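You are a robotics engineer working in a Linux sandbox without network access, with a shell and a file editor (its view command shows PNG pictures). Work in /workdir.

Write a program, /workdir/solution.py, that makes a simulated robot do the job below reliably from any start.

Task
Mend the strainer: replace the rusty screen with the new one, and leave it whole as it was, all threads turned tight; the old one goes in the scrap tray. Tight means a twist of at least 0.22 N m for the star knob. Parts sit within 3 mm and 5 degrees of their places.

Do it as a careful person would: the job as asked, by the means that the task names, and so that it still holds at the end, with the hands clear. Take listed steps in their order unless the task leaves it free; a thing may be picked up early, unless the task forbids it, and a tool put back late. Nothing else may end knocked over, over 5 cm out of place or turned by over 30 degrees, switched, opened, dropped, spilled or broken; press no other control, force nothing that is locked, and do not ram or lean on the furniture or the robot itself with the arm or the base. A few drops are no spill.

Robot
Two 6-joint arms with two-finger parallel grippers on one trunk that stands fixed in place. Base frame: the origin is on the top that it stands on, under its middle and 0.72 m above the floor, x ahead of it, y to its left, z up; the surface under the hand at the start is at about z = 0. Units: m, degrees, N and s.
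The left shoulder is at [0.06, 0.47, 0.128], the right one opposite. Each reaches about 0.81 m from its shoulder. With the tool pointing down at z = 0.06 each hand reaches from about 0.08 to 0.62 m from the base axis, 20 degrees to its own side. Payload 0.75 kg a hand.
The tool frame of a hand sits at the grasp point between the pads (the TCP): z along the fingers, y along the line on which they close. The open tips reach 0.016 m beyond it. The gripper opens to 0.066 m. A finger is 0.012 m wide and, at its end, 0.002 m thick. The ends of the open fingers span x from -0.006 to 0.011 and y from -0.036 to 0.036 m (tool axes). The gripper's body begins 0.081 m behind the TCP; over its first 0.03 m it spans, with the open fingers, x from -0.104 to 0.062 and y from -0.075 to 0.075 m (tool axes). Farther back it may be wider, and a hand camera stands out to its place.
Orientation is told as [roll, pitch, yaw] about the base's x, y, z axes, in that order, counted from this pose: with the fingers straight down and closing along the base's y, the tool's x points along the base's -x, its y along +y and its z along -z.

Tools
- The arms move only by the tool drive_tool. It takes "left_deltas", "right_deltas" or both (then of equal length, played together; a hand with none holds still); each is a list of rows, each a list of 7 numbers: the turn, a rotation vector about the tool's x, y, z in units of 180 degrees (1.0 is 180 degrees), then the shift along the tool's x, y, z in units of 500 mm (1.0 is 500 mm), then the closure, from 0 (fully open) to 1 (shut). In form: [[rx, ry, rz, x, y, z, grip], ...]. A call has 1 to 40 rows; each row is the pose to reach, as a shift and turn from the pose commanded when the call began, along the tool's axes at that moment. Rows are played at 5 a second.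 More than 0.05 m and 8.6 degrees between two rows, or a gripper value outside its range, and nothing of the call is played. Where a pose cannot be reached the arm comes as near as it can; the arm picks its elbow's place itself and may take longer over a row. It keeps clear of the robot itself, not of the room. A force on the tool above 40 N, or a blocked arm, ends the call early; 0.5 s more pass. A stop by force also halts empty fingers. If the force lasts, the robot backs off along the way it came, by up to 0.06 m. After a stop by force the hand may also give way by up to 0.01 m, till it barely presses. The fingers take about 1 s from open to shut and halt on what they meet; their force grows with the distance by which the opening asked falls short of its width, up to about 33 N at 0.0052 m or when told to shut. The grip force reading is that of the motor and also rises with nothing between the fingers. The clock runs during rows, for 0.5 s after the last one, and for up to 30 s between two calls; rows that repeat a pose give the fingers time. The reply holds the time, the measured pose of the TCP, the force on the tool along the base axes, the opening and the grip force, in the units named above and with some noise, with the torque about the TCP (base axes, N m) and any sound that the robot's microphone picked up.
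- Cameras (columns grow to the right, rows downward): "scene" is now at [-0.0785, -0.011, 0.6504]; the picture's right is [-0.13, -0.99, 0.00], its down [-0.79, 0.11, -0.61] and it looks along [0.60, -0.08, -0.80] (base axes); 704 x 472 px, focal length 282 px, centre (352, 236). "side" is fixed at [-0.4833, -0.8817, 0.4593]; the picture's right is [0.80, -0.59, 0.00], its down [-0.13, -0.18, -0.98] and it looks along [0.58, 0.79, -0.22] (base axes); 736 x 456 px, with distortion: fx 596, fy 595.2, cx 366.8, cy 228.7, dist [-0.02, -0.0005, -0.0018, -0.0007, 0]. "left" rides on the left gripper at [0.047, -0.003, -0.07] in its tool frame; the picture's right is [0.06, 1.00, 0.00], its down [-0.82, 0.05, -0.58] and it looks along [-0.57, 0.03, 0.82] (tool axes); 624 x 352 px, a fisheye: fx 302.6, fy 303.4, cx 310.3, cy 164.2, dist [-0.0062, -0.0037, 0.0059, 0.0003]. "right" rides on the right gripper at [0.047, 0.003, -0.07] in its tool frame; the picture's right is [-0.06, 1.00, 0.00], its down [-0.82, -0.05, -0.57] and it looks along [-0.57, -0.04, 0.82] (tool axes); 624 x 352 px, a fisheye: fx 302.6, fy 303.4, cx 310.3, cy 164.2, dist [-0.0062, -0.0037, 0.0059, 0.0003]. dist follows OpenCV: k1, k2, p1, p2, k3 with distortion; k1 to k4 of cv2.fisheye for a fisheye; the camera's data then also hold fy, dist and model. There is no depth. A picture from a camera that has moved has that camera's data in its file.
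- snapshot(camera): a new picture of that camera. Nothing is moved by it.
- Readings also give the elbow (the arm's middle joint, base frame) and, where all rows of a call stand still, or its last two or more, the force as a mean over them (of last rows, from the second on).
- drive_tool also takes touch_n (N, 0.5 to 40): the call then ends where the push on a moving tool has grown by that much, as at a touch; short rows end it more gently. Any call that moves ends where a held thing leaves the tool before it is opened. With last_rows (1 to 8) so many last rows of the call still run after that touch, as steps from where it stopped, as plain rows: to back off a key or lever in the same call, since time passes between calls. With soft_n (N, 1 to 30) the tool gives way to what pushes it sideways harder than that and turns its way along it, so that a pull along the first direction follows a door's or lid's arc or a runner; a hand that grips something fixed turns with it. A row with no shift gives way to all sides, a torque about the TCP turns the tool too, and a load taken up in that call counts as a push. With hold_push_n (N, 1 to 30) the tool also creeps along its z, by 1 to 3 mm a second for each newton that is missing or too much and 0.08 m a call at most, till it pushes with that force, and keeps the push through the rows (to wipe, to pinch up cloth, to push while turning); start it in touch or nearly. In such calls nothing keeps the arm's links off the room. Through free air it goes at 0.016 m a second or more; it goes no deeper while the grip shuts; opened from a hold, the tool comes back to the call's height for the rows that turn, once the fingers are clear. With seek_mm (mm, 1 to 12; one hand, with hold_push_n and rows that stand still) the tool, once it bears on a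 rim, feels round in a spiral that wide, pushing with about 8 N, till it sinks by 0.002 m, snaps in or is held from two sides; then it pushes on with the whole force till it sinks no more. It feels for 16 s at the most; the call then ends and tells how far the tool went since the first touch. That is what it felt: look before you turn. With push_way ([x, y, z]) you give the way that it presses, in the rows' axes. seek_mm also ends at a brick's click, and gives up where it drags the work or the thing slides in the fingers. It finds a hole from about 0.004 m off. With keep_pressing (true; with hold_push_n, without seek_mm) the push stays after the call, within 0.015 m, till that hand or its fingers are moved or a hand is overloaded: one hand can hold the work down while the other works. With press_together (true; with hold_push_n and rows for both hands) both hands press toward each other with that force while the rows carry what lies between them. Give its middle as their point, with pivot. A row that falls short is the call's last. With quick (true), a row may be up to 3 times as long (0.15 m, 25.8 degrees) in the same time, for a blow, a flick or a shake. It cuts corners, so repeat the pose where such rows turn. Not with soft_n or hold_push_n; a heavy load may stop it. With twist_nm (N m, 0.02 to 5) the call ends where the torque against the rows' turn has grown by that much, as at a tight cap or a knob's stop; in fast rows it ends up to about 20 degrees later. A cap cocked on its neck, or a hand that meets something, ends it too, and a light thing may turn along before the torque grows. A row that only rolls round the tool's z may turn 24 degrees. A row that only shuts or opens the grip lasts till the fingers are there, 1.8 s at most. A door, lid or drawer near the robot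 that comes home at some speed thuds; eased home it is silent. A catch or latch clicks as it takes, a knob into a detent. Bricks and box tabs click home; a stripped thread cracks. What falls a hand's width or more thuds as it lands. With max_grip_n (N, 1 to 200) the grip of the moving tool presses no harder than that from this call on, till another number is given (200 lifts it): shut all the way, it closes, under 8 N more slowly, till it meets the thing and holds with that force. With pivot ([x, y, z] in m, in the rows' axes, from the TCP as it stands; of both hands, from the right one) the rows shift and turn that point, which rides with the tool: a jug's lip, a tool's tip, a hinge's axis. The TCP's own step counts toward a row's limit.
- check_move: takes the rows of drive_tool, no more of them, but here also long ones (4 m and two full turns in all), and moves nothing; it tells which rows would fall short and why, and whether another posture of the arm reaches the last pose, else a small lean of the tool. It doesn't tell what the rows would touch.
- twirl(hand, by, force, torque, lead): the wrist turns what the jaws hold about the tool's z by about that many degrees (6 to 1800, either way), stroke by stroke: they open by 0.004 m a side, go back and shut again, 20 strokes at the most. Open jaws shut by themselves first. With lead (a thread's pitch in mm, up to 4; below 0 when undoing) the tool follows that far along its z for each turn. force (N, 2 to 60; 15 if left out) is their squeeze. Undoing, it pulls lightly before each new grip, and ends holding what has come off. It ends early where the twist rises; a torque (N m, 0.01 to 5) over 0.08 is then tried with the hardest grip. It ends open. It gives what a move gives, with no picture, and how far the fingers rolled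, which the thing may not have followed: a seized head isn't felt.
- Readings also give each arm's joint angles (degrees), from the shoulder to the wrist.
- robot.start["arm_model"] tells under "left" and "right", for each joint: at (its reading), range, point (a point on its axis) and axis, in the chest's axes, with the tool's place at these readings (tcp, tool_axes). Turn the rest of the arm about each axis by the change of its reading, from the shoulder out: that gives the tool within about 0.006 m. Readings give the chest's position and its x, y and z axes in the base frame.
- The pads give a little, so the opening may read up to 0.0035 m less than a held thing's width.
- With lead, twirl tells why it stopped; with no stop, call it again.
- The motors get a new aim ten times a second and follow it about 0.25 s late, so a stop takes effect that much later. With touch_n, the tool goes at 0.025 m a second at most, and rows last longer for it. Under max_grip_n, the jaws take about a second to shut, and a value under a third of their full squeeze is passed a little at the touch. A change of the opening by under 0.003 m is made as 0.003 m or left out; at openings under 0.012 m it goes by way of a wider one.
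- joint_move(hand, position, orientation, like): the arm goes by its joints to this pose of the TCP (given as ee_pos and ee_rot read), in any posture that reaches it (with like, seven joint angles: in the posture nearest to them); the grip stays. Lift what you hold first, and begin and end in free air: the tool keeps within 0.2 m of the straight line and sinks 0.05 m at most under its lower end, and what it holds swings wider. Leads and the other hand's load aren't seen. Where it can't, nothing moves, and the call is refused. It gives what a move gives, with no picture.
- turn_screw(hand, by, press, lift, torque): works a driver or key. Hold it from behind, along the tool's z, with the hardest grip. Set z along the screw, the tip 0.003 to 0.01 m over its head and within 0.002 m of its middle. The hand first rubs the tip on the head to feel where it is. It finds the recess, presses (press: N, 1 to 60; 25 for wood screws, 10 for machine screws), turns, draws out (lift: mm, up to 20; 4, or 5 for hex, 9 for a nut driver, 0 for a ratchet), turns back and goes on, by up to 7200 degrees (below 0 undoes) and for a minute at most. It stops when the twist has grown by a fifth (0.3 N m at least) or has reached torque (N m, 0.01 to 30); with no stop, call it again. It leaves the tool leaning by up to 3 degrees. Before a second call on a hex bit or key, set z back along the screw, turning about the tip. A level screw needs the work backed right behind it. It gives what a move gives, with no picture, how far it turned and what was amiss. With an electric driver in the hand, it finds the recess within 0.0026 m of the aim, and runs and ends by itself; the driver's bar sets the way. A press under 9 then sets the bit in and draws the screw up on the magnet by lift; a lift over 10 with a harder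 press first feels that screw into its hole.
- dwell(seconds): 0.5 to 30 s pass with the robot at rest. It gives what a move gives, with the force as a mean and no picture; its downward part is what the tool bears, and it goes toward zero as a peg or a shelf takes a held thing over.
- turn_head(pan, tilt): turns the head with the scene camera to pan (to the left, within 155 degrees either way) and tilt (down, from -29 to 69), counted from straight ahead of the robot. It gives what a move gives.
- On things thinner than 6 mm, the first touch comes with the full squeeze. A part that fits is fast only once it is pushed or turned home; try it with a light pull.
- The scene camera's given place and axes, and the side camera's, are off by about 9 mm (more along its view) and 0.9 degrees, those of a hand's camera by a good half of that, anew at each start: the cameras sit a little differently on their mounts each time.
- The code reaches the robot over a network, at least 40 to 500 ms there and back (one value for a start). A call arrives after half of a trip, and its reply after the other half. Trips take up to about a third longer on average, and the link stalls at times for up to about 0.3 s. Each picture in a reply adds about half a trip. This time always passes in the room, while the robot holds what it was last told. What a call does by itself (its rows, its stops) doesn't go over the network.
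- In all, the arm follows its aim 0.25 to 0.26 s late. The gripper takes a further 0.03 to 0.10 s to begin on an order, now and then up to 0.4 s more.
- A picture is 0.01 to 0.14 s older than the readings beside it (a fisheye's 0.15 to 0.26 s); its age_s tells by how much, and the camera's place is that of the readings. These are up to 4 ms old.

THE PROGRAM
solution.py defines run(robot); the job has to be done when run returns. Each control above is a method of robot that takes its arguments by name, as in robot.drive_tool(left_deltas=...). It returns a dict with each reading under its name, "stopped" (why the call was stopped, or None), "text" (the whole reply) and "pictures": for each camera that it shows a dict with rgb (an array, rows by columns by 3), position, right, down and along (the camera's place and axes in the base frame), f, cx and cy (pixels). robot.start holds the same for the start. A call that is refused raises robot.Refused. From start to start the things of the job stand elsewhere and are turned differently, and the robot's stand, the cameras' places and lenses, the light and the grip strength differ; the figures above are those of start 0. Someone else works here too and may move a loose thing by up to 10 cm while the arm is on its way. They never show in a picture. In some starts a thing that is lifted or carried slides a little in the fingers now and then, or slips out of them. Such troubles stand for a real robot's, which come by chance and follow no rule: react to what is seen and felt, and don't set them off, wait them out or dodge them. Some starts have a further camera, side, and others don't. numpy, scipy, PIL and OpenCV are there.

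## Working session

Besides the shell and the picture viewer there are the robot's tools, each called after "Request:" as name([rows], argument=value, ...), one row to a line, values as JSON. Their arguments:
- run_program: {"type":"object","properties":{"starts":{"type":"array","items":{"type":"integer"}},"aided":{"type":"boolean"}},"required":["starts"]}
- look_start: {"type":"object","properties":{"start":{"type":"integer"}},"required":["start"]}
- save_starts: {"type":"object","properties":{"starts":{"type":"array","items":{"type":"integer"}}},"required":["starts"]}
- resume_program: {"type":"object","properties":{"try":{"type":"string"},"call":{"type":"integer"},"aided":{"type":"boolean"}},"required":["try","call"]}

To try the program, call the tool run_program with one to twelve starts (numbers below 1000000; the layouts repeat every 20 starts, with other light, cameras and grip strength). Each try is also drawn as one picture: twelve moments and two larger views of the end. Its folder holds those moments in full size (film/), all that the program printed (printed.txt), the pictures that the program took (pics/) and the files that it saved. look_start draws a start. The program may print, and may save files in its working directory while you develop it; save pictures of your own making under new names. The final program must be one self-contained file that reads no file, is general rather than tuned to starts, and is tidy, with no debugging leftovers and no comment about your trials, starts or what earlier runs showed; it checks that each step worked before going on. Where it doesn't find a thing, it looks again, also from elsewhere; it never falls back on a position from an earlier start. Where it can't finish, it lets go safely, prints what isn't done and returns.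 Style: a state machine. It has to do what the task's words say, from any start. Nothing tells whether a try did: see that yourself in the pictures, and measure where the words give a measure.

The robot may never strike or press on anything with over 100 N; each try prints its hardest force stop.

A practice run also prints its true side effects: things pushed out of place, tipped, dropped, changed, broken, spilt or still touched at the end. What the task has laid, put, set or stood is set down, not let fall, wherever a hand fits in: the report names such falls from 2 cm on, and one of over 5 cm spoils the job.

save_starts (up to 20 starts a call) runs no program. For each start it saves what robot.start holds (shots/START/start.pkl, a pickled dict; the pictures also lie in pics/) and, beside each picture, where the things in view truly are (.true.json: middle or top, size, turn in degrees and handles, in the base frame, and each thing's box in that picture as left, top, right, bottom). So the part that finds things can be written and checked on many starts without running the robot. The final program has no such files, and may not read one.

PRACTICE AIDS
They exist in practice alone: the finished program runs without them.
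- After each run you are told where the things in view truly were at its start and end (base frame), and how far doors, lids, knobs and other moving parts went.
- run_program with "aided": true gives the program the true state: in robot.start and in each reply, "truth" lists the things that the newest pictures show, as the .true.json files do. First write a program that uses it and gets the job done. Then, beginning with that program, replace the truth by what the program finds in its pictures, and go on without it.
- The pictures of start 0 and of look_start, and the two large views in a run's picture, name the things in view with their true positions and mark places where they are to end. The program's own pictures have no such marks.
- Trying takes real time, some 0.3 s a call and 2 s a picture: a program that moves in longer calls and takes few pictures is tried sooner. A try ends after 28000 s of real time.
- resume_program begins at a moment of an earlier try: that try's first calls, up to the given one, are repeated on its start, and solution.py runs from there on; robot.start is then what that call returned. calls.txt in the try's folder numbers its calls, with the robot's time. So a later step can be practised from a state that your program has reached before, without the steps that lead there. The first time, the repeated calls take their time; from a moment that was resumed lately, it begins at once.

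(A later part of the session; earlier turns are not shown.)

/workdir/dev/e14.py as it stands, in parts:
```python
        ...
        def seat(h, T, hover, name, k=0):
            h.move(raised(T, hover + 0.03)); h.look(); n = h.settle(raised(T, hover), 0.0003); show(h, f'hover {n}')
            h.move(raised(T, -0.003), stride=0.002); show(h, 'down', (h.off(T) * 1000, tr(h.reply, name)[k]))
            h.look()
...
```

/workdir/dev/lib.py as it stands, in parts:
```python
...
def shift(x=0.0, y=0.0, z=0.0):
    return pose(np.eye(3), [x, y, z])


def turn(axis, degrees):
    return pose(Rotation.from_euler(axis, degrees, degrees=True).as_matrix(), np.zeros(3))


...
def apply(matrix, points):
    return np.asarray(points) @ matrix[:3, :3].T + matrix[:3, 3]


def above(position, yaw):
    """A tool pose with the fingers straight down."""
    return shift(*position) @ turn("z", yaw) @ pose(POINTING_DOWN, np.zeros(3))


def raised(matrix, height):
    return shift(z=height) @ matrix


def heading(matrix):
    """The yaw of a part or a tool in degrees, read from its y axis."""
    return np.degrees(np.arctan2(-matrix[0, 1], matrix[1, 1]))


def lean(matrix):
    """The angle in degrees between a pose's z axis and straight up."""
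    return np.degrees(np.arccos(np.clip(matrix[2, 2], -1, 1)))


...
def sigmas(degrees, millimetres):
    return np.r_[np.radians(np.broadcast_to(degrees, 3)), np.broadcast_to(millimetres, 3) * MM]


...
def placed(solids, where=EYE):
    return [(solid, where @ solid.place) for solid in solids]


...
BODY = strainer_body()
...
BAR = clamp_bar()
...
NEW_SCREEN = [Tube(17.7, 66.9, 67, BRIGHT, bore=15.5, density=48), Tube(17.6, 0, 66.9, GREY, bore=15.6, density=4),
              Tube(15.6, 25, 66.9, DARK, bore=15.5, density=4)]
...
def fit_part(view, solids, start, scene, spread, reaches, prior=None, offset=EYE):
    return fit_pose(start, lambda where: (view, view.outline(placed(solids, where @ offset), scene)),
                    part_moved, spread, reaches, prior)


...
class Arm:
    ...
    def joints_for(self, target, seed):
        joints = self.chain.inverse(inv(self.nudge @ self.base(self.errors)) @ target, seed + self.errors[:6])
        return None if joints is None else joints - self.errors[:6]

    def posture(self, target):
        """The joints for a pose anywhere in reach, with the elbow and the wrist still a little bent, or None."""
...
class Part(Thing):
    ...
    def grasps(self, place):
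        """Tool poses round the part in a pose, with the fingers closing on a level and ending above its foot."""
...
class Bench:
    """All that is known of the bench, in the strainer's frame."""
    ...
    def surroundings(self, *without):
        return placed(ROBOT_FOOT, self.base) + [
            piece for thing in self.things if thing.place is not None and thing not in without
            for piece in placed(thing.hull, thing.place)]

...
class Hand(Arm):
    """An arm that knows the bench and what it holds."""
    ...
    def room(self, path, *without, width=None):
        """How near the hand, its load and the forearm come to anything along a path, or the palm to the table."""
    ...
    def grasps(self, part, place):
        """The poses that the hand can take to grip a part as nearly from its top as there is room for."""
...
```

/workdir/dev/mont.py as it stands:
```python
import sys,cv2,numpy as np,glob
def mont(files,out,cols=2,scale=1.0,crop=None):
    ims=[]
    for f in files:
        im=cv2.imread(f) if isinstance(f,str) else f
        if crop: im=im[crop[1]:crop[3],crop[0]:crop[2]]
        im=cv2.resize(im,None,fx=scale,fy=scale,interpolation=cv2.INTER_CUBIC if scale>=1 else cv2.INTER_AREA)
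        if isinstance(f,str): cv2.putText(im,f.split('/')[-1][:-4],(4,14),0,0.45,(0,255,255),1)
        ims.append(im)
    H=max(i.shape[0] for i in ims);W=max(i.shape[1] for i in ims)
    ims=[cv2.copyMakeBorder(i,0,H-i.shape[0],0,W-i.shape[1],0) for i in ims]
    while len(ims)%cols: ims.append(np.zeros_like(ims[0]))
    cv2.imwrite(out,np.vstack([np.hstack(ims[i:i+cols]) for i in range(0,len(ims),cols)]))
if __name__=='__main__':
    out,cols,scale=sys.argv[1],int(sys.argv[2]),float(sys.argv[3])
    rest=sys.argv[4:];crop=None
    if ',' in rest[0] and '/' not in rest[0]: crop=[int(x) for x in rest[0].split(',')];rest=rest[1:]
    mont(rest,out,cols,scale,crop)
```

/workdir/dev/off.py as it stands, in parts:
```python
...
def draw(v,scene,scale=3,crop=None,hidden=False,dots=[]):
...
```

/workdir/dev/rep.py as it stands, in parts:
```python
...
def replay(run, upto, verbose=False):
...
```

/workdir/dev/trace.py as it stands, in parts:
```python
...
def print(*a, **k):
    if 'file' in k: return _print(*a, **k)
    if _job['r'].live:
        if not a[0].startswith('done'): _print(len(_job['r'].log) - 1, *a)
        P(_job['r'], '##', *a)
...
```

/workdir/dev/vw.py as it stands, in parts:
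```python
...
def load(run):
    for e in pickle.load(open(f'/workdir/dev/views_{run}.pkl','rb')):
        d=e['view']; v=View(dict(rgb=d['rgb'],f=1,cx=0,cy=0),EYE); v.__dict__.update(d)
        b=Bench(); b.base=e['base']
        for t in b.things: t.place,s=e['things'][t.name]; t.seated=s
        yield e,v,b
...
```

```bash
cd /workdir && grep -h "confirm" runs/021_start3/trace.txt runs/021_start12/trace.txt | cut -c1-230; awk '$1>=205 && $1<=228' runs/021_start7/trace.txt | cut -c1-230; cat dev/grab.py dev/vw.py dev/rep.py
```

```text
19 t56 confirm right star knob [ -0.1 -56.4 108.6] h0.0 l1.8 [0.78] (34, 1.0) [[0, 56, 118, -90.0, 0], [0, -56, 118, -90.0, 0]]
71 t187 confirm right star knob [ 99.6 217.5   0.1] h55.0 l0.0 [0.65] (34, 1.0) [[0, 56, 118, -90.0, 0], [101, 217, 12, 147.0, 0]]
74 t194 confirm left star knob [ -0.5  55.4 109.4] h0.0 l2.0 [0.84] (34, 1.0) [[0, 56, 118, -90.0, 0], [101, 217, 12, 147.0, 0]]
131 t334 confirm left star knob [ 82.3 319.   -0. ] h30.0 l0.0 [0.69] (34, 1.0) [[83, 319, 12, 178.0, 0], [101, 217, 12, 147.0, 0]]
145 t369 confirm clamp bar [-39.8 177.4   1.7] h89.5 l0.2 [0.61] (146, 1.0) [[-39, 177, 7, 180.0, 0]]
158 t401 confirm cover [-138.    39.4   -0.7] h-0.0 l0.1 [0.94] (79, 1.0) [[-138, 39, 19, -105.0, 0]]
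170 t435 confirm scrap tray [  89.9 -224.7   -0.8] h-0.4 l0.1 [0.75] (45, 0.9) [[90, -225, 15, -90.0, 0]]
190 t482 confirm scrap tray [  90.3 -225.1   -0.7] h-0.6 l0.1 [0.76] (41, 0.79) [[90, -225, 15, -90.0, 0]]
194 t495 confirm new screen [-57.1 -93.1   0.2] h0.0 l0.0 [0.94] (213, 0.95) [[-57, -94, 34, 136.0, 0]]
197 t500 confirm new screen [-56.9 -93.4  -0. ] h-0.0 l0.0 [0.93] (218, 0.98) [[-57, -94, 34, 136.0, 0]]
215 t539 confirm new screen [ 3.7 -0.7 15.5] h-0.0 l2.2 [0.92] (111, 0.91) [[1, 0, 50, 151.0, 0]]
220 t547 confirm new screen [ 6.2 -0.5 13.8] h-0.0 l3.6 [0.92] (114, 0.88) [[1, 0, 50, 151.0, 0]]
223 t552 confirm new screen [ 3.5 -0.9 15.6] h-0.0 l2.1 [0.78] (120, 0.95) [[1, 0, 50, 151.0, 0]]
236 t583 confirm new screen [119.7 397.2   0.9] h0.0 l0.0 [0.89] (167, 0.75) [[120, 398, 34, -134.0, 0]]
239 t588 confirm new screen [119.7 397.5   0.5] h-0.0 l0.1 [0.91] (217, 0.98) [[120, 398, 34, -134.0, 0]]
255 t624 confirm new screen [ 3.8 -0.3 15.4] h-0.0 l2.4 [0.94] (114, 0.94) [[1, 0, 50, 166.0, 0]]
260 t632 confirm new screen [ 4.8 -0.4 14.4] h-0.0 l2.8 [0.91] (112, 0.85) [[1, 0, 50, 166.0, 0]]
263 t637 confirm new screen [ 3.3 -0.2 15.4] h-0.0 l1.9 [0.86] (117, 0.91) [[1, 0, 50, 166.0, 0]]
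276 t668 confirm new screen [120.1 397.7   0.8] h0.0 l0.0 [0.9] (217, 0.97) [[120, 398, 34, -119.0, 0]]
279 t673 confirm new screen [120.2 397.8   0. ] h-0.0 l0.1 [0.92] (221, 1.0) [[120, 398, 34, -119.0, 0]]
296 t713 confirm new screen [ 2.7 -2.3 15.4] h-0.0 l2.6 [0.92] (107, 0.94) [[0, -1, 50, -179.0, 0]]
301 t720 confirm new screen [ 5.6 -1.3 13.5] h-0.0 l3.9 [0.92] (105, 0.83) [[0, -1, 50, -179.0, 0]]
304 t726 confirm new screen [ 2.  -1.7 15.5] h-0.0 l1.9 [0.78] (109, 0.89) [[0, -1, 50, -179.0, 0]]
317 t757 confirm new screen [119.3 397.8   0.7] h0.0 l0.1 [0.88] (171, 0.76) [[119, 398, 34, -104.0, 0]]
320 t762 confirm new screen [119.5 398.2   0.3] h-0.0 l0.1 [0.93] (221, 1.0) [[119, 398, 34, -104.0, 0]]
334 t794 confirm new screen [ 3.4  0.2 15.5] h-0.0 l2.2 [0.95] (105, 0.89) [[1, 0, 50, -164.0, 0]]
339 t802 confirm new screen [ 5.  -0.4 14.3] h-0.0 l3.1 [0.93] (111, 0.86) [[1, 0, 50, -164.0, 0]]
342 t807 confirm new screen [ 3.  -0.2 15.7] h-0.0 l1.9 [0.85] (115, 0.93) [[1, 0, 50, -164.0, 0]]
355 t838 confirm new screen [119.8 397.9   0.8] h0.0 l0.0 [0.9] (205, 0.92) [[120, 398, 34, -89.0, 0]]
358 t843 confirm new screen [119.9 398.    0.6] h-0.0 l0.0 [0.91] (218, 0.99) [[120, 398, 34, -89.0, 0]]
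375 t882 confirm new screen [ 2.6 -1.  15.4] h-0.0 l2.2 [0.93] (104, 0.88) [[0, 0, 50, -149.0, 0]]
378 t888 confirm cover [-139.    39.7   -0.2] h-0.0 l0.0 [0.95] (80, 1.0) [[-138, 39, 19, -105.0, 0]]
381 t893 confirm cover [-138.1   38.9   -1.1] h-0.0 l0.0 [0.94] (79, 1.0) [[-138, 39, 19, -105.0, 0]]
396 t924 confirm cover [-0.8  0.1 57.7] h-0.0 l1.8 [0.96] (73, 0.96) [[0, 0, 75, -121.0, 0]]
399 t930 confirm clamp bar [-38.7 177.2   0.5] h89.7 l0.1 [0.96] (228, 1.0) [[-39, 177, 7, 180.0, 0]]
402 t936 confirm clamp bar [-39.2 176.6   0.8] h89.7 l0.1 [0.62] (142, 1.0) [[-39, 177, 7, 180.0, 0]]
416 t968 confirm clamp bar [ 0.6 -0.3 94.7] h0.1 l1.1 [0.44] (46, 0.88) [[1, -1, 100, 90.0, 0]]
419 t977 confirm left star knob [ 84.6 319.2   0.1] h30.0 l0.0 [0.78] (34, 1.0) [[83, 319, 12, 178.0, 0], [101, 217, 12, 147.0, 0]]
422 t983 confirm left star knob [ 84.9 319.5  -0.2] h25.0 l0.0 [0.76] (34, 1.0) [[83, 319, 12, 178.0, 0], [101, 217, 12, 147.0, 0]]
485 t1145 confirm right star knob [101.8 217.2   0.2] h0.0 l0.0 [0.57] (34, 1.0) [[0, 56, 118, -31.0, 0], [101, 217, 12, 147.0, 0]]
488 t1150 confirm right star knob [102.4 216.8   0.2] h55.0 l0.0 [0.65] (34, 1.0) [[0, 56, 118, -31.0, 0], [101, 217, 12, 147.0, 0]]
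19 t58 confirm right star knob [ -1.8 -56.  105.6] h0.0 l2.3 [0.79] (34, 1.0) [[0, 56, 118, -90.0, 0], [0, -56, 118, -90.0, 0]]
74 t186 confirm right star knob [101.5 218.3  -0.3] h-0.0 l0.0 [0.71] (34, 1.0) [[0, 56, 118, -90.0, 0], [101, 219, 12, 148.0, 0]]
77 t194 confirm left star knob [  0.4  57.  106.6] h0.0 l2.0 [0.84] (34, 1.0) [[0, 56, 118, -90.0, 0], [101, 219, 12, 148.0, 0]]
132 t327 confirm left star knob [ 60.4 299.8  -0.4] h-0.0 l0.0 [0.74] (34, 1.0) [[60, 301, 12, 149.0, 0], [101, 219, 12, 148.0, 0]]
148 t369 confirm clamp bar [-39.9 179.4   0.5] h90.1 l0.1 [0.63] (145, 0.98) [[-40, 180, 7, 0.0, 0]]
162 t408 confirm cover [160.7 340.2  -0.4] h0.0 l0.1 [0.94] (79, 1.0) [[160, 341, 19, -31.0, 0]]
174 t443 confirm scrap tray [  90.  -225.1   -0.7] h-0.0 l0.1 [0.72] (43, 0.91) [[90, -225, 15, -90.0, 0]]
195 t488 confirm scrap tray [  88.9 -224.7   -0.6] h-0.1 l0.1 [0.72] (44, 0.92) [[90, -225, 15, -90.0, 0]]
199 t499 confirm new screen [ 93.9 -26.5  -0. ] h0.0 l0.1 [0.92] (220, 0.99) [[94, -26, 34, 110.0, 0]]
202 t504 confirm new screen [ 93.8 -26.5   0.1] h0.0 l0.1 [0.56] (161, 0.73) [[94, -26, 34, 110.0, 0]]
219 t539 confirm new screen [ 1.4  0.2 16.2] h-0.0 l0.5 [0.82] (113, 0.92) [[1, 1, 50, 95.0, 0]]
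222 t546 confirm cover [160.  340.7  -0.2] h0.0 l0.0 [0.95] (82, 1.0) [[160, 341, 19, -31.0, 0]]
225 t550 confirm cover [160.6 340.5  -0.5] h-0.0 l0.0 [0.95] (79, 1.0) [[160, 341, 19, -31.0, 0]]
252 t611 confirm cover [-0.9  0.4 57.3] h-0.0 l0.3 [0.94] (68, 0.97) [[0, -1, 75, -91.0, 0]]
255 t617 confirm clamp bar [-39.1 179.8   0.1] h90.0 l0.2 [0.93] (232, 1.0) [[-40, 180, 7, 0.0, 0]]
258 t624 confirm clamp bar [-39.8 179.4   0.1] h90.0 l0.1 [0.62] (146, 0.97) [[-40, 180, 7, 0.0, 0]]
282 t678 confirm clamp bar None [0.4] (40, 0.27) [[0, -1, 100, -90.0, 0]]
287 t688 confirm clamp bar None [0.48] (46, 0.4) [[0, -1, 100, -90.0, 0]]
290 t702 confirm clamp bar None [0.42] (68, 0.41) [[0, -1, 100, -90.0, 0]]
293 t716 confirm clamp bar [ 1.8  0.1 96. ] h-0.1 l7.9 [0.42] (56, 0.85) [[0, -1, 100, -90.0, 0]]
296 t721 confirm clamp bar [-0.1 -0.6 93.6] h-0.2 l0.3 [0.39] (54, 1.0) [[0, -1, 100, -90.0, 0]]
308 t752 confirm clamp bar [-38.3 177.9   0.2] h90.1 l0.1 [0.93] (220, 1.0) [[-38, 178, 7, 0.0, 0]]
311 t758 confirm clamp bar [-39.1 177.8   0.1] h90.1 l0.1 [0.63] (144, 0.97) [[-38, 178, 7, 0.0, 0]]
326 t791 confirm clamp bar [-0.2  1.2 93.5] h-0.2 l1.8 [0.43] (63, 0.98) [[-1, 0, 100, -90.0, 0]]
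329 t800 confirm left star knob [ 60.1 300.3   0. ] h0.0 l0.0 [0.73] (34, 1.0) [[60, 301, 12, 149.0, 0], [101, 219, 12, 148.0, 0]]
332 t805 confirm left star knob None [0.01, 0.04] (0, 0.0) [[-21, 279, 12, 147.0, 0], [101, 219, 12, 148.0, 0]]
337 t816 confirm left star knob None [0.01, 0.03] (0, 0.0) [[-21, 279, 12, 147.0, 0], [101, 219, 12, 148.0, 0]]
340 t850 confirm left star knob None [0.02, 0.02] (0, 0.0) [[-21, 279, 12, 147.0, 0], [101, 219, 12, 148.0, 0]]
343 t890 confirm left star knob [-21.1 278.3   0.1] h0.0 l0.0 [0.7] (34, 1.0) [[-21, 279, 12, 147.0, 0], [101, 219, 12, 148.0, 0]]
346 t895 confirm left star knob [-20.9 277.9  -0.5] h55.0 l0.0 [0.73] (34, 1.0) [[-21, 279, 12, 147.0, 0], [101, 219, 12, 148.0, 0]]
420 t1066 confirm right star knob [101.3 218.3   0.1] h0.0 l0.0 [0.73] (34, 1.0) [[0, 56, 118, -157.0, 0], [101, 219, 12, 148.0, 0]]
423 t1071 confirm right star knob [101.5 218.2  -0.4] h55.0 l0.0 [0.69] (34, 1.0) [[0, 56, 118, -157.0, 0], [101, 219, 12, 148.0, 0]]
205 t521 let go [  89.5 -227.   112.8] h29.4 l167.9
207 t526 right go [  55.  -245.   231.6] h30.0 l180.0 off [-0.7  1.3 -0.8] w 0.0661 [61.  4. 85. -2. 90. 31.]
208 t526 sight True (114, 0.93) nudge [ 0.1  0.  -0.2]
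208 t526 confirm scrap tray [  89.8 -224.9   -0.6] h-0.2 l0.0 [0.69] (40, 0.87) [[90, -225, 15, -90.0, 0]]
208 t526 tray_floor [0.66 0.31]
208 t526 ## done: scrap the rusty screen
209 t531 right go [ -10.7 -463.3  330. ] h0.2 l180.0 off [-7.7 -2.4  4.3] w 0.0661 [ 42. -34.  99.  -1. 112.  43.]
211 t538 left go [-139.9   52.4  143.7] h-60.0 l180.0 off [-1.6  1.8 -4.3] w 0.0655 [ 90.  -5. 113.  -1.  74.  30.]
212 t538 sight True (96, 0.78) nudge [ 0.5 -0.1 -0.6]
212 t538 confirm new screen [-119.3   17.5   -0.1] h0.0 l0.0 [0.95] (222, 0.99) [[-119, 18, 34, -120.0, 0]]
214 t543 left go [-119.3   17.5   96.9] h-60.0 l180.0 off [ 0.8  0.2 -3.9] w 0.0545 [ 86.   5. 110.  -1.  66.  27.]
215 t543 sight True (112, 0.71) nudge [ 0.7 -0.1 -0.4]
215 t543 confirm new screen [-119.    17.7   -0.4] h-0.0 l0.1 [0.82] (202, 0.91) [[-119, 18, 34, -120.0, 0]]
219 t554 settle 3 [ 0.8  0.6 -0.3]
220 t556 sink [ 1.2 -0.1 -0.8] F [0.5, 0.7, 5.0]
223 t561 lift new screen grip [-0.3 -0.  64.3] h-60.0 l179.9 w 0.0339
224 t565 left go [ -0.2   0.1 140.3] h-45.0 l179.9 off [ 0.5 -0.4  2.1] w 0.0339 [69.  9. 95. -1. 77. 24.]
225 t565 sight True (68, 0.87) nudge [ 0.2 -0.1 -0. ]
225 t565 regauge False [-0.3 -0.  64.3] h-60.0 l179.9 part [ 0.6 -0.2 77.5] h14.8 l0.3 [[-1, 2, 97, -102.0, 0]]
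225 t565 ## trouble: the new screen has shifted in the fingers
227 t572 left go [-100.1  140.2   84.3] h-60.0 l180.0 off [-1.1 -0.9  0. ] w 0.0339 [ 80. -16. 136.  -0.  61.  20.]
228 t575 settle 0 [ 0.6  0.5 -0.6]
"""Replay runs with their own solution.py and store every hand view with the state of the bench."""
import sys, os, pickle, importlib.util
class End(BaseException): pass
for run in sys.argv[1:]:
    spec = importlib.util.spec_from_file_location('sol', f'/workdir/runs/{run}/solution.py'); m = importlib.util.module_from_spec(spec); spec.loader.exec_module(m)
    class R:
        Refused = ValueError
        def __getattr__(s, name):
            def f(**kw): raise End()
            return f
    m.REPLAY = (run, 10**6); m.Logged.save = lambda s: None; out = []
    old = m.Hand.look
    def look(s):
        v = old(s); d = dict(v.__dict__); d.pop('image')
        out.append(dict(call=len(s.robot.log) - 1, view=d, side=s.side, tool=s.tool, base=s.bench.base, held=s.held and s.held.name, grip=s.grip,
                        things={t.name: (t.place, getattr(t, 'seated', False)) for t in s.bench.things})); return v
    m.Hand.look = look
    os.chdir('/tmp')
    try: m.run(R())
    except End: pass
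    pickle.dump(out, open(f'/workdir/dev/views_{run}.pkl', 'wb'))
import sys; sys.path.insert(0,'/workdir/dev')
from off import *
def load(run):
    for e in pickle.load(open(f'/workdir/dev/views_{run}.pkl','rb')):
        d=e['view']; v=View(dict(rgb=d['rgb'],f=1,cx=0,cy=0),EYE); v.__dict__.update(d)
        b=Bench(); b.base=e['base']
        for t in b.things: t.place,s=e['things'][t.name]; t.seated=s
        yield e,v,b
def pz(w): return None if w is None else f'{(w[:3, 3]*1e3).round(1)} h{heading(w):.1f} l{lean(w):.1f}'
import lib
LAST={'s':[],'f':[]}
_s,_f=lib.search,lib.fit_pose
def s_(*a): o=_s(*a); LAST['s'].append(round(float(o[0]),2)); return o
def f_(*a): o=_f(*a); LAST['f'].append((o.agreeing,round(o.share,2))); return o
lib.search,lib.fit_pose=s_,f_
def last():
    o=f"{LAST['s']} {LAST['f']}"; LAST['s'].clear(); LAST['f'].clear(); return o
"""Replay a run's log through solution.py (built with dev/trace.py) up to a call; gives the job."""
import sys, os, pickle, importlib.util
sys.path.insert(0, '/workdir/dev')
class End(BaseException): pass
def replay(run, upto, verbose=False):
    spec = importlib.util.spec_from_file_location('sol', '/workdir/solution.py'); m = importlib.util.module_from_spec(spec); spec.loader.exec_module(m)
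    class R:
        Refused = ValueError
        def __getattr__(s, name):
            def f(**kw): raise End()
            return f
    m.REPLAY = (run, upto); m.Logged.save = lambda s: None
    if verbose: m.P = lambda r, *a: len(r.log) > verbose and print(len(r.log) - 1, *a)
    os.chdir('/tmp')
    try: m.run(R())
    except End: pass
    os.chdir('/workdir')
    return m, m._job['job']
```

```bash
cd /workdir && cat dev/off.py; (time python3 dev/grab.py 021_start7 021_start12) 2>&1 | tail -5; awk '$1>=240 && $1<=285' runs/021_start10/trace.txt | cut -c1-200
```

```text
import sys; sys.path.insert(0,'/workdir/dev')
from lib import *
from mont import mont
def views(run, centre=None, extra=lambda i: []):
    log=pickle.load(open(f'/workdir/runs/{run}/log.pkl','rb'))
    c=centre or truth(log[0][2],'strainer cover')[0]['centre']
    class R:
        start=log[0][2]; cur=None
        def snapshot(s,camera): return s.cur
    r=R(); arms={s:Arm(r,s,shift(-c[0],-c[1])) for s in ('left','right')}; out={}
    for i,(name,kw,o) in enumerate(log):
        if name=='snapshot':
            if kw['camera'] not in arms: continue
            a=arms[kw['camera']]; r.cur=o; v=a.look(); ok=a.sight(v,placed(BODY),extra(i))
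            v.tool=a.tool; v.width=a.width; v.ok=ok; v.truth=o.get('truth'); out[i]=v
        elif i:
            for a in arms.values(): a.read(o)
    return out
def draw(v,scene,scale=3,crop=None,hidden=False,dots=[]):
    im=cv2.resize(v.rgb[...,::-1],None,fx=scale,fy=scale,interpolation=cv2.INTER_CUBIC); eye=v.camera[:3,3]
    if scene:
        p,_=edge_samples(scene,eye); d=norm(p-eye,axis=1)
        if not hidden: p=p[cast(scene,eye,(p-eye)/d[:,None])[0]>d-MM]
        for u in v.project(p): cv2.circle(im,tuple(((u+.5)*scale-.5).round().astype(int).tolist()),1,(0,255,0),-1)
    for u in dots: cv2.circle(im,tuple(((u+.5)*scale-.5).round().astype(int).tolist()),1,(255,0,255),-1)
    return im if crop is None else im[crop[1]*scale:crop[3]*scale,crop[0]*scale:crop[2]*scale]
calls 494 clock 1244.7 real 194 cpu 237

real	4m8.549s
user	3m49.767s
sys	0m7.410s
240 t579 sight False (0, 0.0) nudge [0. 0. 0.]
240 t579 confirm clamp bar [159.  359.2   0.4] h0.1 l0.2 [0.95] (232, 1.0) [[159, 360, 7, -90.0, 0]]
242 t587 left go [159.  359.2  44.7] h90.1 l180.0 off [-0.7 -2.2 -2.3] w 0.0449 [ 12.   0. 128.   0.  50. 102.]
243 t587 sight False (0, 0.0) nudge [0. 0. 0.]
243 t587 confirm clamp bar [159.  358.4   0.8] h0.1 l0.2 [0.63] (144, 1.0) [[159, 360, 7, -90.0, 0]]
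247 t600 settle 3 [0.  0.5 0.6]
248 t602 sink [-0.7  0.3  0.7] F [1.8, 0.9, 4.4]
251 t606 lift clamp bar grip [ 0.4 -0.2 19.2] h90.2 l179.6 w 0.0246
252 t608 ## trouble: the left arm was stopped: stopped in row 4 (left hand): the held thing left the tool; the commanded pose is now the measured one
256 t620 left go [-34.6 -20.  288.8] h30.0 l180.0 off [ 2.2 -2.1 -9.5] w 0.066 [ 78.  24.  46.  -2. 109. 108.]
257 t620 sight True (98, 0.94) nudge [ 0.   0.  -0.2]
257 t620 confirm clamp bar None [0.31] (65, 0.37) [[157, 362, 7, -79.0, 0]]
257 t620 spot end clamp bar [0.26]
259 t638 left go [-40.    0.  288.8] h-0.0 l180.0 off [ 2.4 -0.1 -0.2] w 0.066 [ 78.  17.  55.  -2. 105.  78.]
260 t638 sight True (143, 0.96) nudge [-0.1 -0.  -0.2]
260 t638 confirm clamp bar None [0.32] (63, 0.37) [[157, 362, 7, -79.0, 0]]
260 t638 spot end clamp bar [0.27]
262 t655 left go [-34.6  20.  288.8] h-30.0 l180.0 off [ 1.9 -0.3  1.7] w 0.066 [ 77.  13.  61.  -2. 104.  46.]
263 t655 sight True (109, 0.94) nudge [ 0.1 -0.  -0.2]
263 t655 confirm clamp bar None [0.29] (57, 0.32) [[157, 362, 7, -79.0, 0]]
263 t655 spot end clamp bar [0.22]
265 t672 left go [-34.6  20.  272.6] h-30.0 l180.0 off [2.2 0.6 0.1] w 0.066 [ 77.  12.  66.  -2. 100.  46.]
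266 t672 sight True (119, 0.92) nudge [-0.1  0.  -0.3]
266 t672 confirm clamp bar None [0.3] (47, 0.32) [[157, 362, 7, -79.0, 0]]
266 t672 spot end clamp bar [0.21]
268 t691 left go [-40.    0.  272.6] h-0.0 l180.0 off [ 1.8 -1.2 -2.7] w 0.066 [ 78.  17.  60.  -1. 102.  77.]
269 t691 sight True (146, 0.93) nudge [-0.1 -0.  -0.2]
269 t691 confirm clamp bar None [0.35] (80, 0.42) [[157, 362, 7, -79.0, 0]]
269 t691 spot end clamp bar [0.25]
271 t708 left go [-34.6  20.  272.6] h-30.0 l180.0 off [1.3 1.7 1.9] w 0.066 [77. 11. 67. -1. 99. 46.]
272 t708 sight True (121, 0.9) nudge [-0.  -0.1 -0.7]
272 t708 confirm clamp bar None [0.33] (59, 0.35) [[157, 362, 7, -79.0, 0]]
272 t708 spot end clamp bar [0.21]
273 t727 left go [  2.7 301.7 330. ] h0.3 l180.0 off [-4.8  3.7  4.6] w 0.066 [ 42. -31.  98.  -1. 109.  42.]
274 t727 spot clamp bar [154.2 360.8   0. ] h10.0 l0.0 [0.75]
276 t754 left go [119.6 340.8 174.2] h30.0 l180.0 off [0.  2.1 3.9] w 0.066 [ 18. -17. 118.  -1.  77.  47.]
277 t754 sight False (0, 0.0) nudge [0. 0. 0.]
277 t754 confirm clamp bar [157.  361.5   0.3] h11.1 l0.2 [0.93] (232, 1.0) [[157, 362, 7, -79.0, 0]]
279 t761 left go [157.  361.5  44.6] h101.1 l180.0 off [ 0.3  0.8 -4.2] w 0.045 [ 12.   1. 128.  -1.  50. 113.]
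280 t761 sight False (0, 0.0) nudge [0. 0. 0.]
280 t761 confirm clamp bar [157.1 360.5   0.7] h11.0 l0.2 [0.58] (139, 1.0) [[157, 362, 7, -79.0, 0]]
281 t767 settle 0 [ 0.4 -0.1 -1.1]
282 t769 sink [-1.  -0.4 -1. ] F [1.8, 1.0, 3.8]
285 t773 lift clamp bar grip [ 0.2 -0.2 17.5] h90.1 l179.5 w 0.0246
```

```bash
cd /workdir && cat > dev/t34.py <<'E'
from vw import *
ims=[]
for e,v,b in load('021_start7'):
    if e['call'] in (225,):
        print(e['call'], e['held'])
        ims.append(draw(v,[],2)); ims.append(draw(v,placed(NEW_SCREEN,e['tool']@e['grip']),2))
for e,v,b in load('021_start12'):
    if e['call'] in (282,293):
        ims.append(draw(v,placed(BAR,b.bar.seat) if e['call']==293 else [],2))
cv2.imwrite('view/a.png',np.vstack([np.hstack(ims[:2]),np.hstack(ims[2:])]))
E
python3 dev/t34.py
```

```text
225 new screen
```

View /workdir/view/a.png

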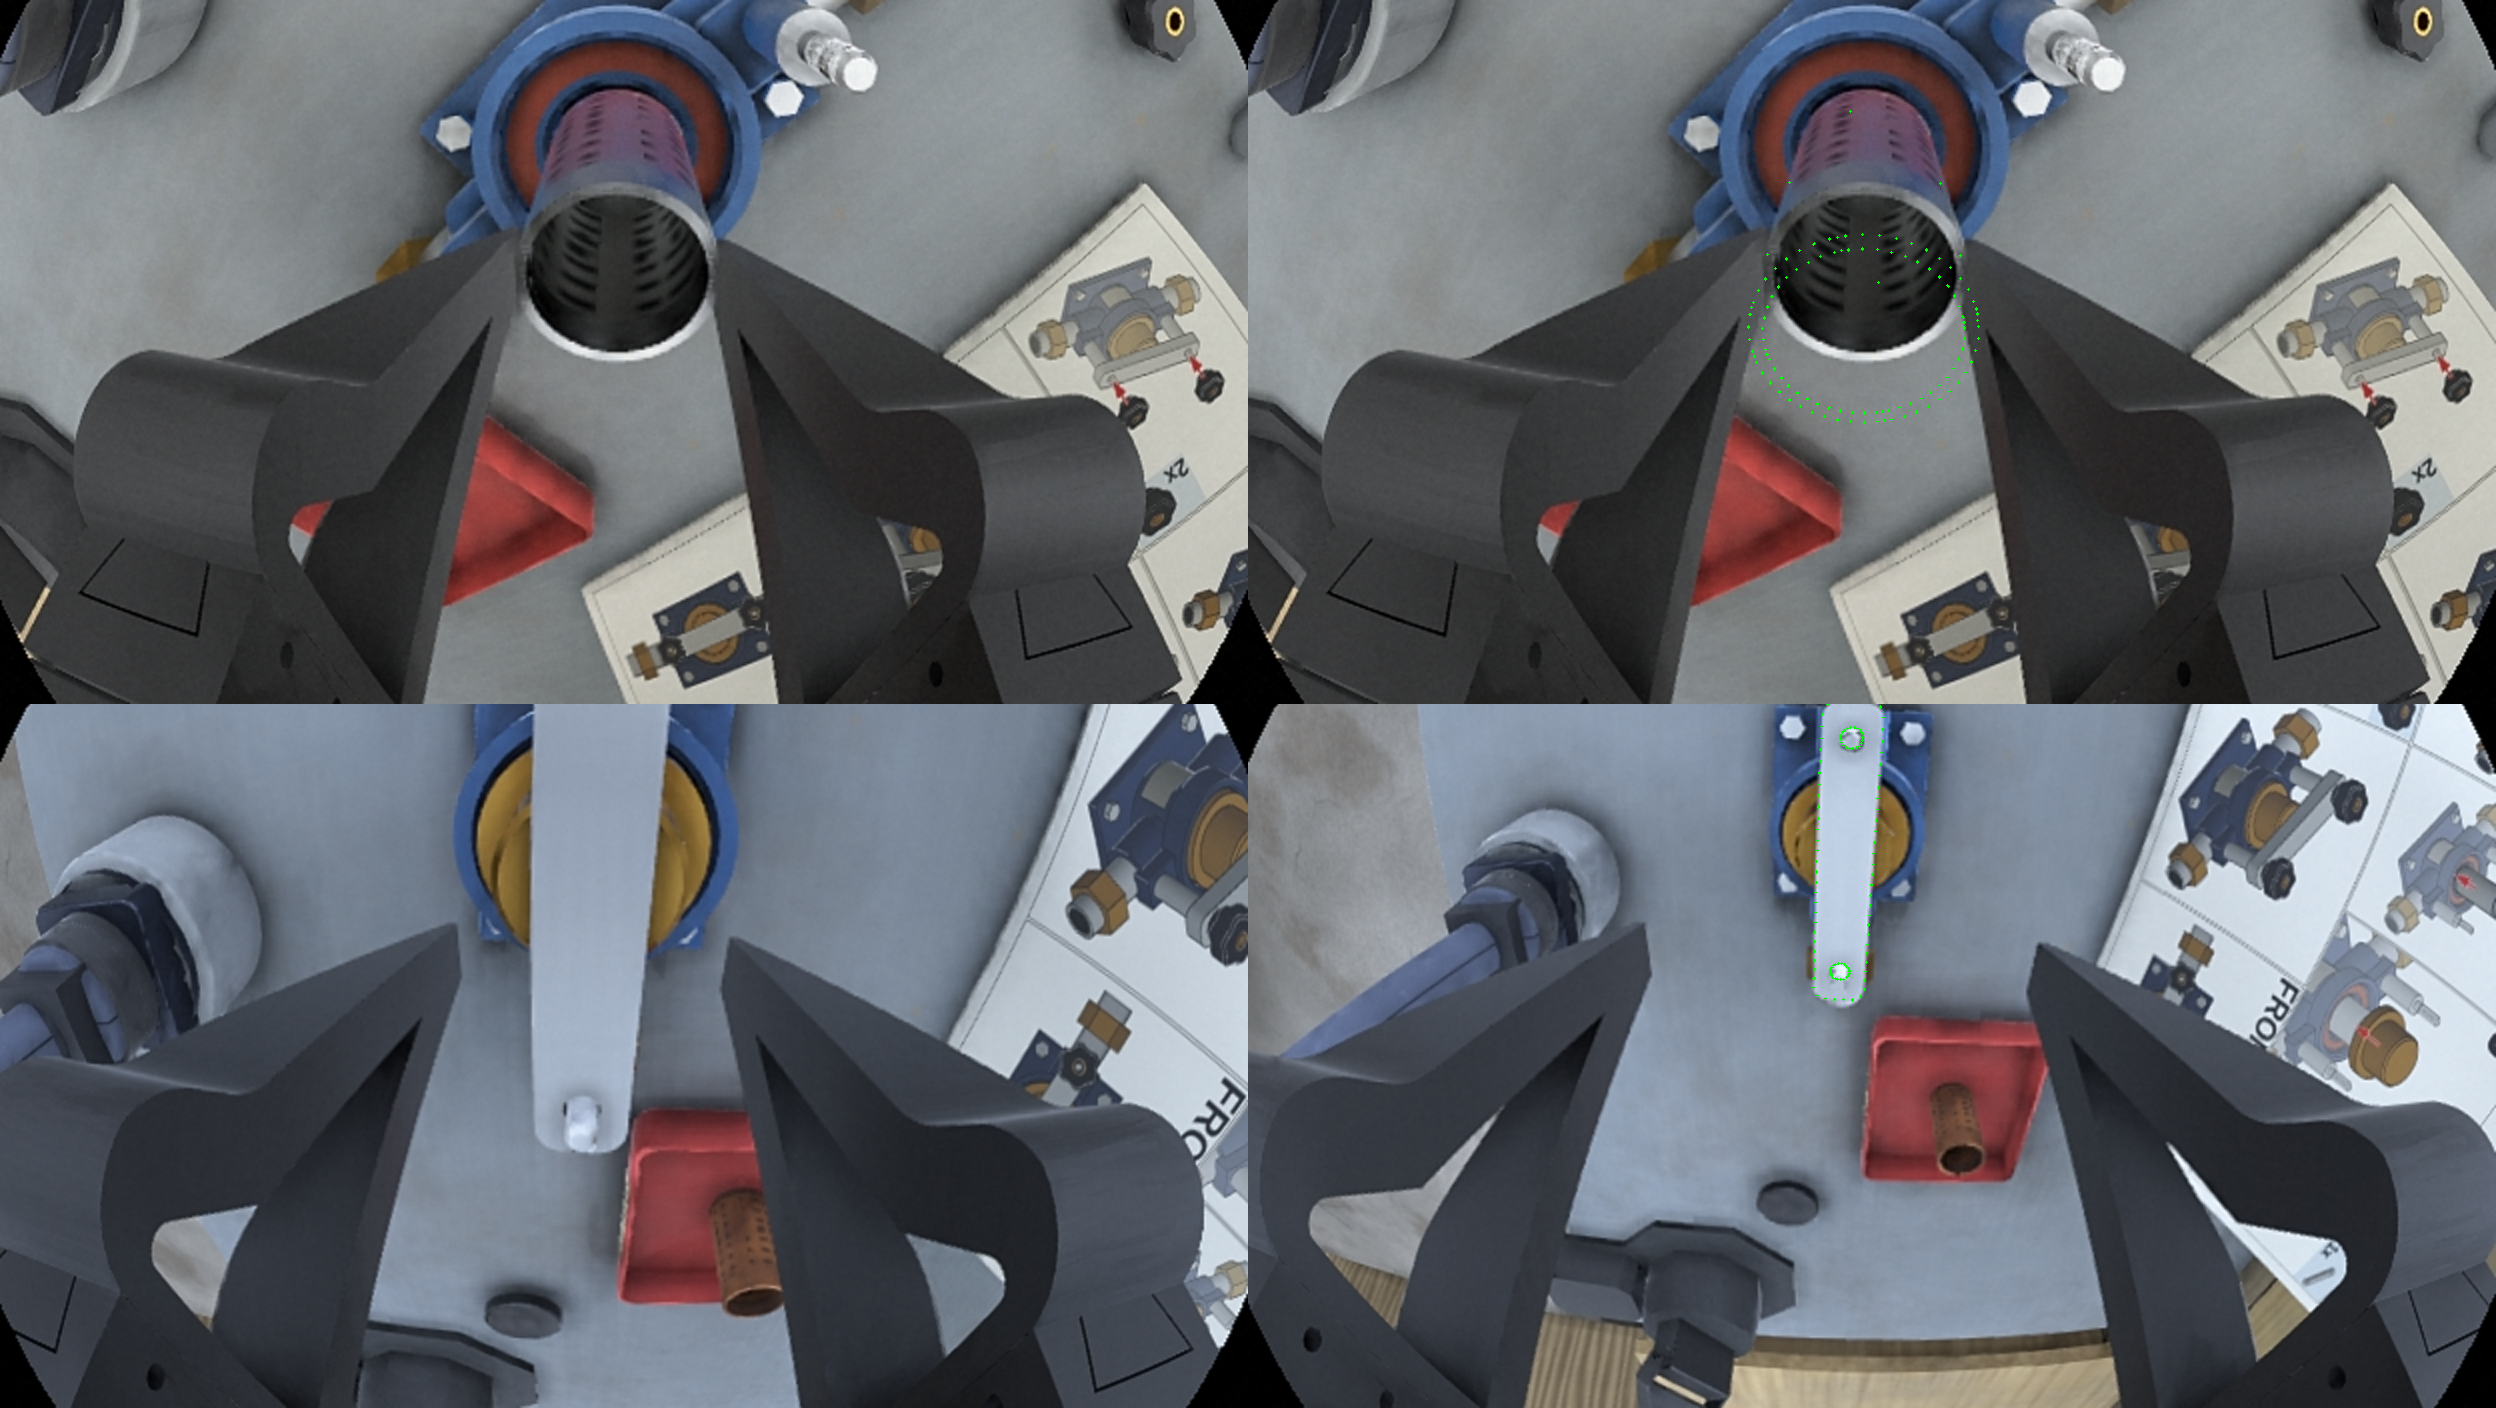

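```bash
cd /workdir && cat > dev/t35.py <<'E'
from vw import *
for run in ['021_start7','021_start12','020_start0','020_start2','020_start9','020_start16']:
    L=list(load(run))
    for (e,v,b),(e2,_,b2) in zip(L,L[1:]):
        for p in (b.new_screen,b.cover,b.bar):
            if e['held'] is None and p.place is not None and not p.seated and p.over_seat and abs(p.place[2,3]-p.seat[2,3])<.004:
                out=[]
                for dz in (0,-.004,-.008,-.027):
                    s=raised(p.seat,dz)
                    f=fit_part(v,p.marks,s,placed(BODY)+b.surroundings(p) if dz==0 else [],sigmas(.3,2),(4,3,2,2))
                    out.append((f.agreeing,round(f.share,2),((f.where-s)[:3,3]*1e3).round(1).tolist()))
                print(run,e['call'],p.name,out)
E
python3 dev/t35.py
cat > dev/t36.py <<'E'
from vw import *
log=pickle.load(open('runs/021_start6/log.pkl','rb'))
class R: start=log[0][2]
h=Hand(R,'left',Bench()); print(np.degrees(h.chain.limits).round().tolist())
for z in (.02,.05,.1,.15,.2,.3):
    for tilt in (0,12,24):
        ok=[r for r in np.arange(.04,.7,.01) if h.posture(above((.06,.47-r,z),-90)@turn('y',tilt)) is not None]
        ok2=[r for r in np.arange(.04,.7,.01) if h.posture(above((.06,.47-r,z),-90)@turn('y',-tilt)) is not None]
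        print(z,tilt,round(min(ok),2),round(max(ok),2),round(min(ok2),2),round(max(ok2),2))
E
PYTHONPATH=dev python3 dev/t36.py
```

```text
021_start7 255 new screen [(114, 0.93, [0.2, 0.6, 0.4]), (204, 0.93, [0.3, 0.4, 4.2]), (59, 0.27, [0.5, 0.3, -0.4]), (97, 0.44, [-1.9, 1.9, 5.5])]
021_start7 279 cover [(67, 0.92, [-1.1, 0.5, 1.2]), (64, 0.81, [-1.0, 0.4, 4.8]), (64, 0.81, [-0.9, 0.4, 8.6]), (30, 0.38, [-0.1, -1.3, 2.3])]
021_start7 303 clamp bar [(49, 0.94, [0.3, -1.1, 0.4]), (111, 0.74, [0.3, -0.7, 4.3]), (90, 0.62, [0.2, 7.7, 8.1]), (46, 0.3, [-1.8, -3.4, 3.2])]
021_start12 219 new screen [(114, 0.93, [1.0, 0.5, 0.4]), (202, 0.91, [0.9, 0.5, 4.4]), (60, 0.27, [1.1, 0.1, -1.8]), (76, 0.34, [-1.7, 2.1, 7.5])]
021_start12 252 cover [(69, 0.97, [-0.9, 0.4, 1.3]), (61, 0.77, [-0.7, 0.1, 4.5]), (50, 0.63, [-0.7, -0.0, 8.4]), (21, 0.26, [-0.2, -1.8, 5.5])]
021_start12 282 clamp bar [(46, 1.0, [-0.0, -0.1, 0.6]), (105, 0.7, [-0.0, -0.5, 4.3]), (85, 0.6, [-0.0, 8.3, 8.1]), (46, 0.31, [2.3, -3.9, 3.8])]
021_start12 296 clamp bar [(56, 1.0, [-0.1, -0.5, 0.5]), (88, 0.6, [-0.1, 3.6, 4.2]), (84, 0.59, [-0.1, 7.0, 8.2]), (46, 0.31, [2.7, -3.6, 3.8])]
021_start12 326 clamp bar [(63, 1.0, [-0.6, 1.2, 0.6]), (111, 0.75, [-0.6, 1.1, 4.4]), (88, 0.61, [-0.6, 6.9, 8.2]), (46, 0.31, [2.3, -2.4, 2.4])]Traceback (most recent call last):
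  File "/workdir/dev/t36.py", line 1, in <module>
    from vw import *
  File "/workdir/dev/vw.py", line 2, in <module>
    from off import *
  File "/workdir/dev/off.py", line 2, in <module>
    from lib import *
  File "/workdir/dev/lib.py", line 6, in <module>
    import cv2
ModuleNotFoundError: No module named 'cv2'
```

```bash
cd /workdir && python3 dev/t36.py
```

```text
[[-175.0, 175.0], [-104.0, 70.0], [2.0, 178.0], [-175.0, 175.0], [-105.0, 126.0], [-175.0, 175.0]]
0.02 0 0.04 0.59 0.04 0.59
0.02 12 0.04 0.55 0.04 0.63
0.02 24 0.04 0.51 0.11 0.68
0.05 0 0.04 0.59 0.04 0.59
0.05 12 0.04 0.55 0.04 0.63
0.05 24 0.04 0.51 0.08 0.67
0.1 0 0.04 0.57 0.04 0.57
0.1 12 0.04 0.53 0.04 0.62
0.1 24 0.04 0.5 0.08 0.66
0.15 0 0.04 0.56 0.04 0.56
0.15 12 0.04 0.52 0.04 0.6
0.15 24 0.04 0.47 0.08 0.64
0.2 0 0.04 0.53 0.04 0.53
0.2 12 0.04 0.5 0.04 0.58
0.2 24 0.04 0.44 0.08 0.62
0.3 0 0.04 0.47 0.04 0.47
0.3 12 0.07 0.4 0.04 0.52
0.3 24 0.17 0.26 0.07 0.57
```

```bash
cd /workdir && cat > dev/t37.py <<'E'
from rep import *
m,job=replay('021_start6',329)
import numpy as np
h=job.hands[0]; b=job.bench; k=b.knobs[0]
k.place=m.shift(.0387,.3104,0); pt=np.array([.0387,.3104,.023])
print(h.shoulder, m.apply(b.base,[.06,.47,0]))
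for yaw in range(0,360,30):
    t=m.above(pt,yaw)@m.shift(.04,0,-.05-1.5*k.radius); j=h.posture(t); jj=h.joints_for(t,h.joints)
    print(yaw, None if jj is None else np.degrees(jj).round(), j is not None and round(h.room([j]),3))
print([ (round(m.heading(t)),round(m.lean(t))) for t in h.grasps(k,k.place)])
E
python3 dev/t37.py
```

```text
329 trouble: the left star knob is not where it was
calls 330 clock 702.7 real 52 cpu 53
[-0.04  0.42  0.08] [-0.07  0.42 -0.  ]
0 [ 70. -48. 152.   4.  74.  70.] -0.022
30 [ 71. -42. 150.   4.  71. 101.] -0.0
60 [ 67. -37. 147.   4.  68. 127.] 0.011
90 [ 62. -34. 145.   4.  67. 151.] 0.009
120 [  55.  -32.  144.    4.   66. -185.] False
150 [  48.  -33.  145.    4.   67. -162.] 0.005
180 [  41.  -35.  146.    4.   68. -139.] 0.009
210 [  37.  -40.  149.    4.   70. -113.] 0.011
240 [ 35. -45. 151.   4.  73. -85.] -0.0
270 [ 40. -51. 153.   4.  76. -50.] -0.022
300 [ 51. -54. 154.   4.  78.  -9.] -0.023
330 [ 63. -52. 154.   4.  77.  33.] -0.023
[(-90, 180)]
```

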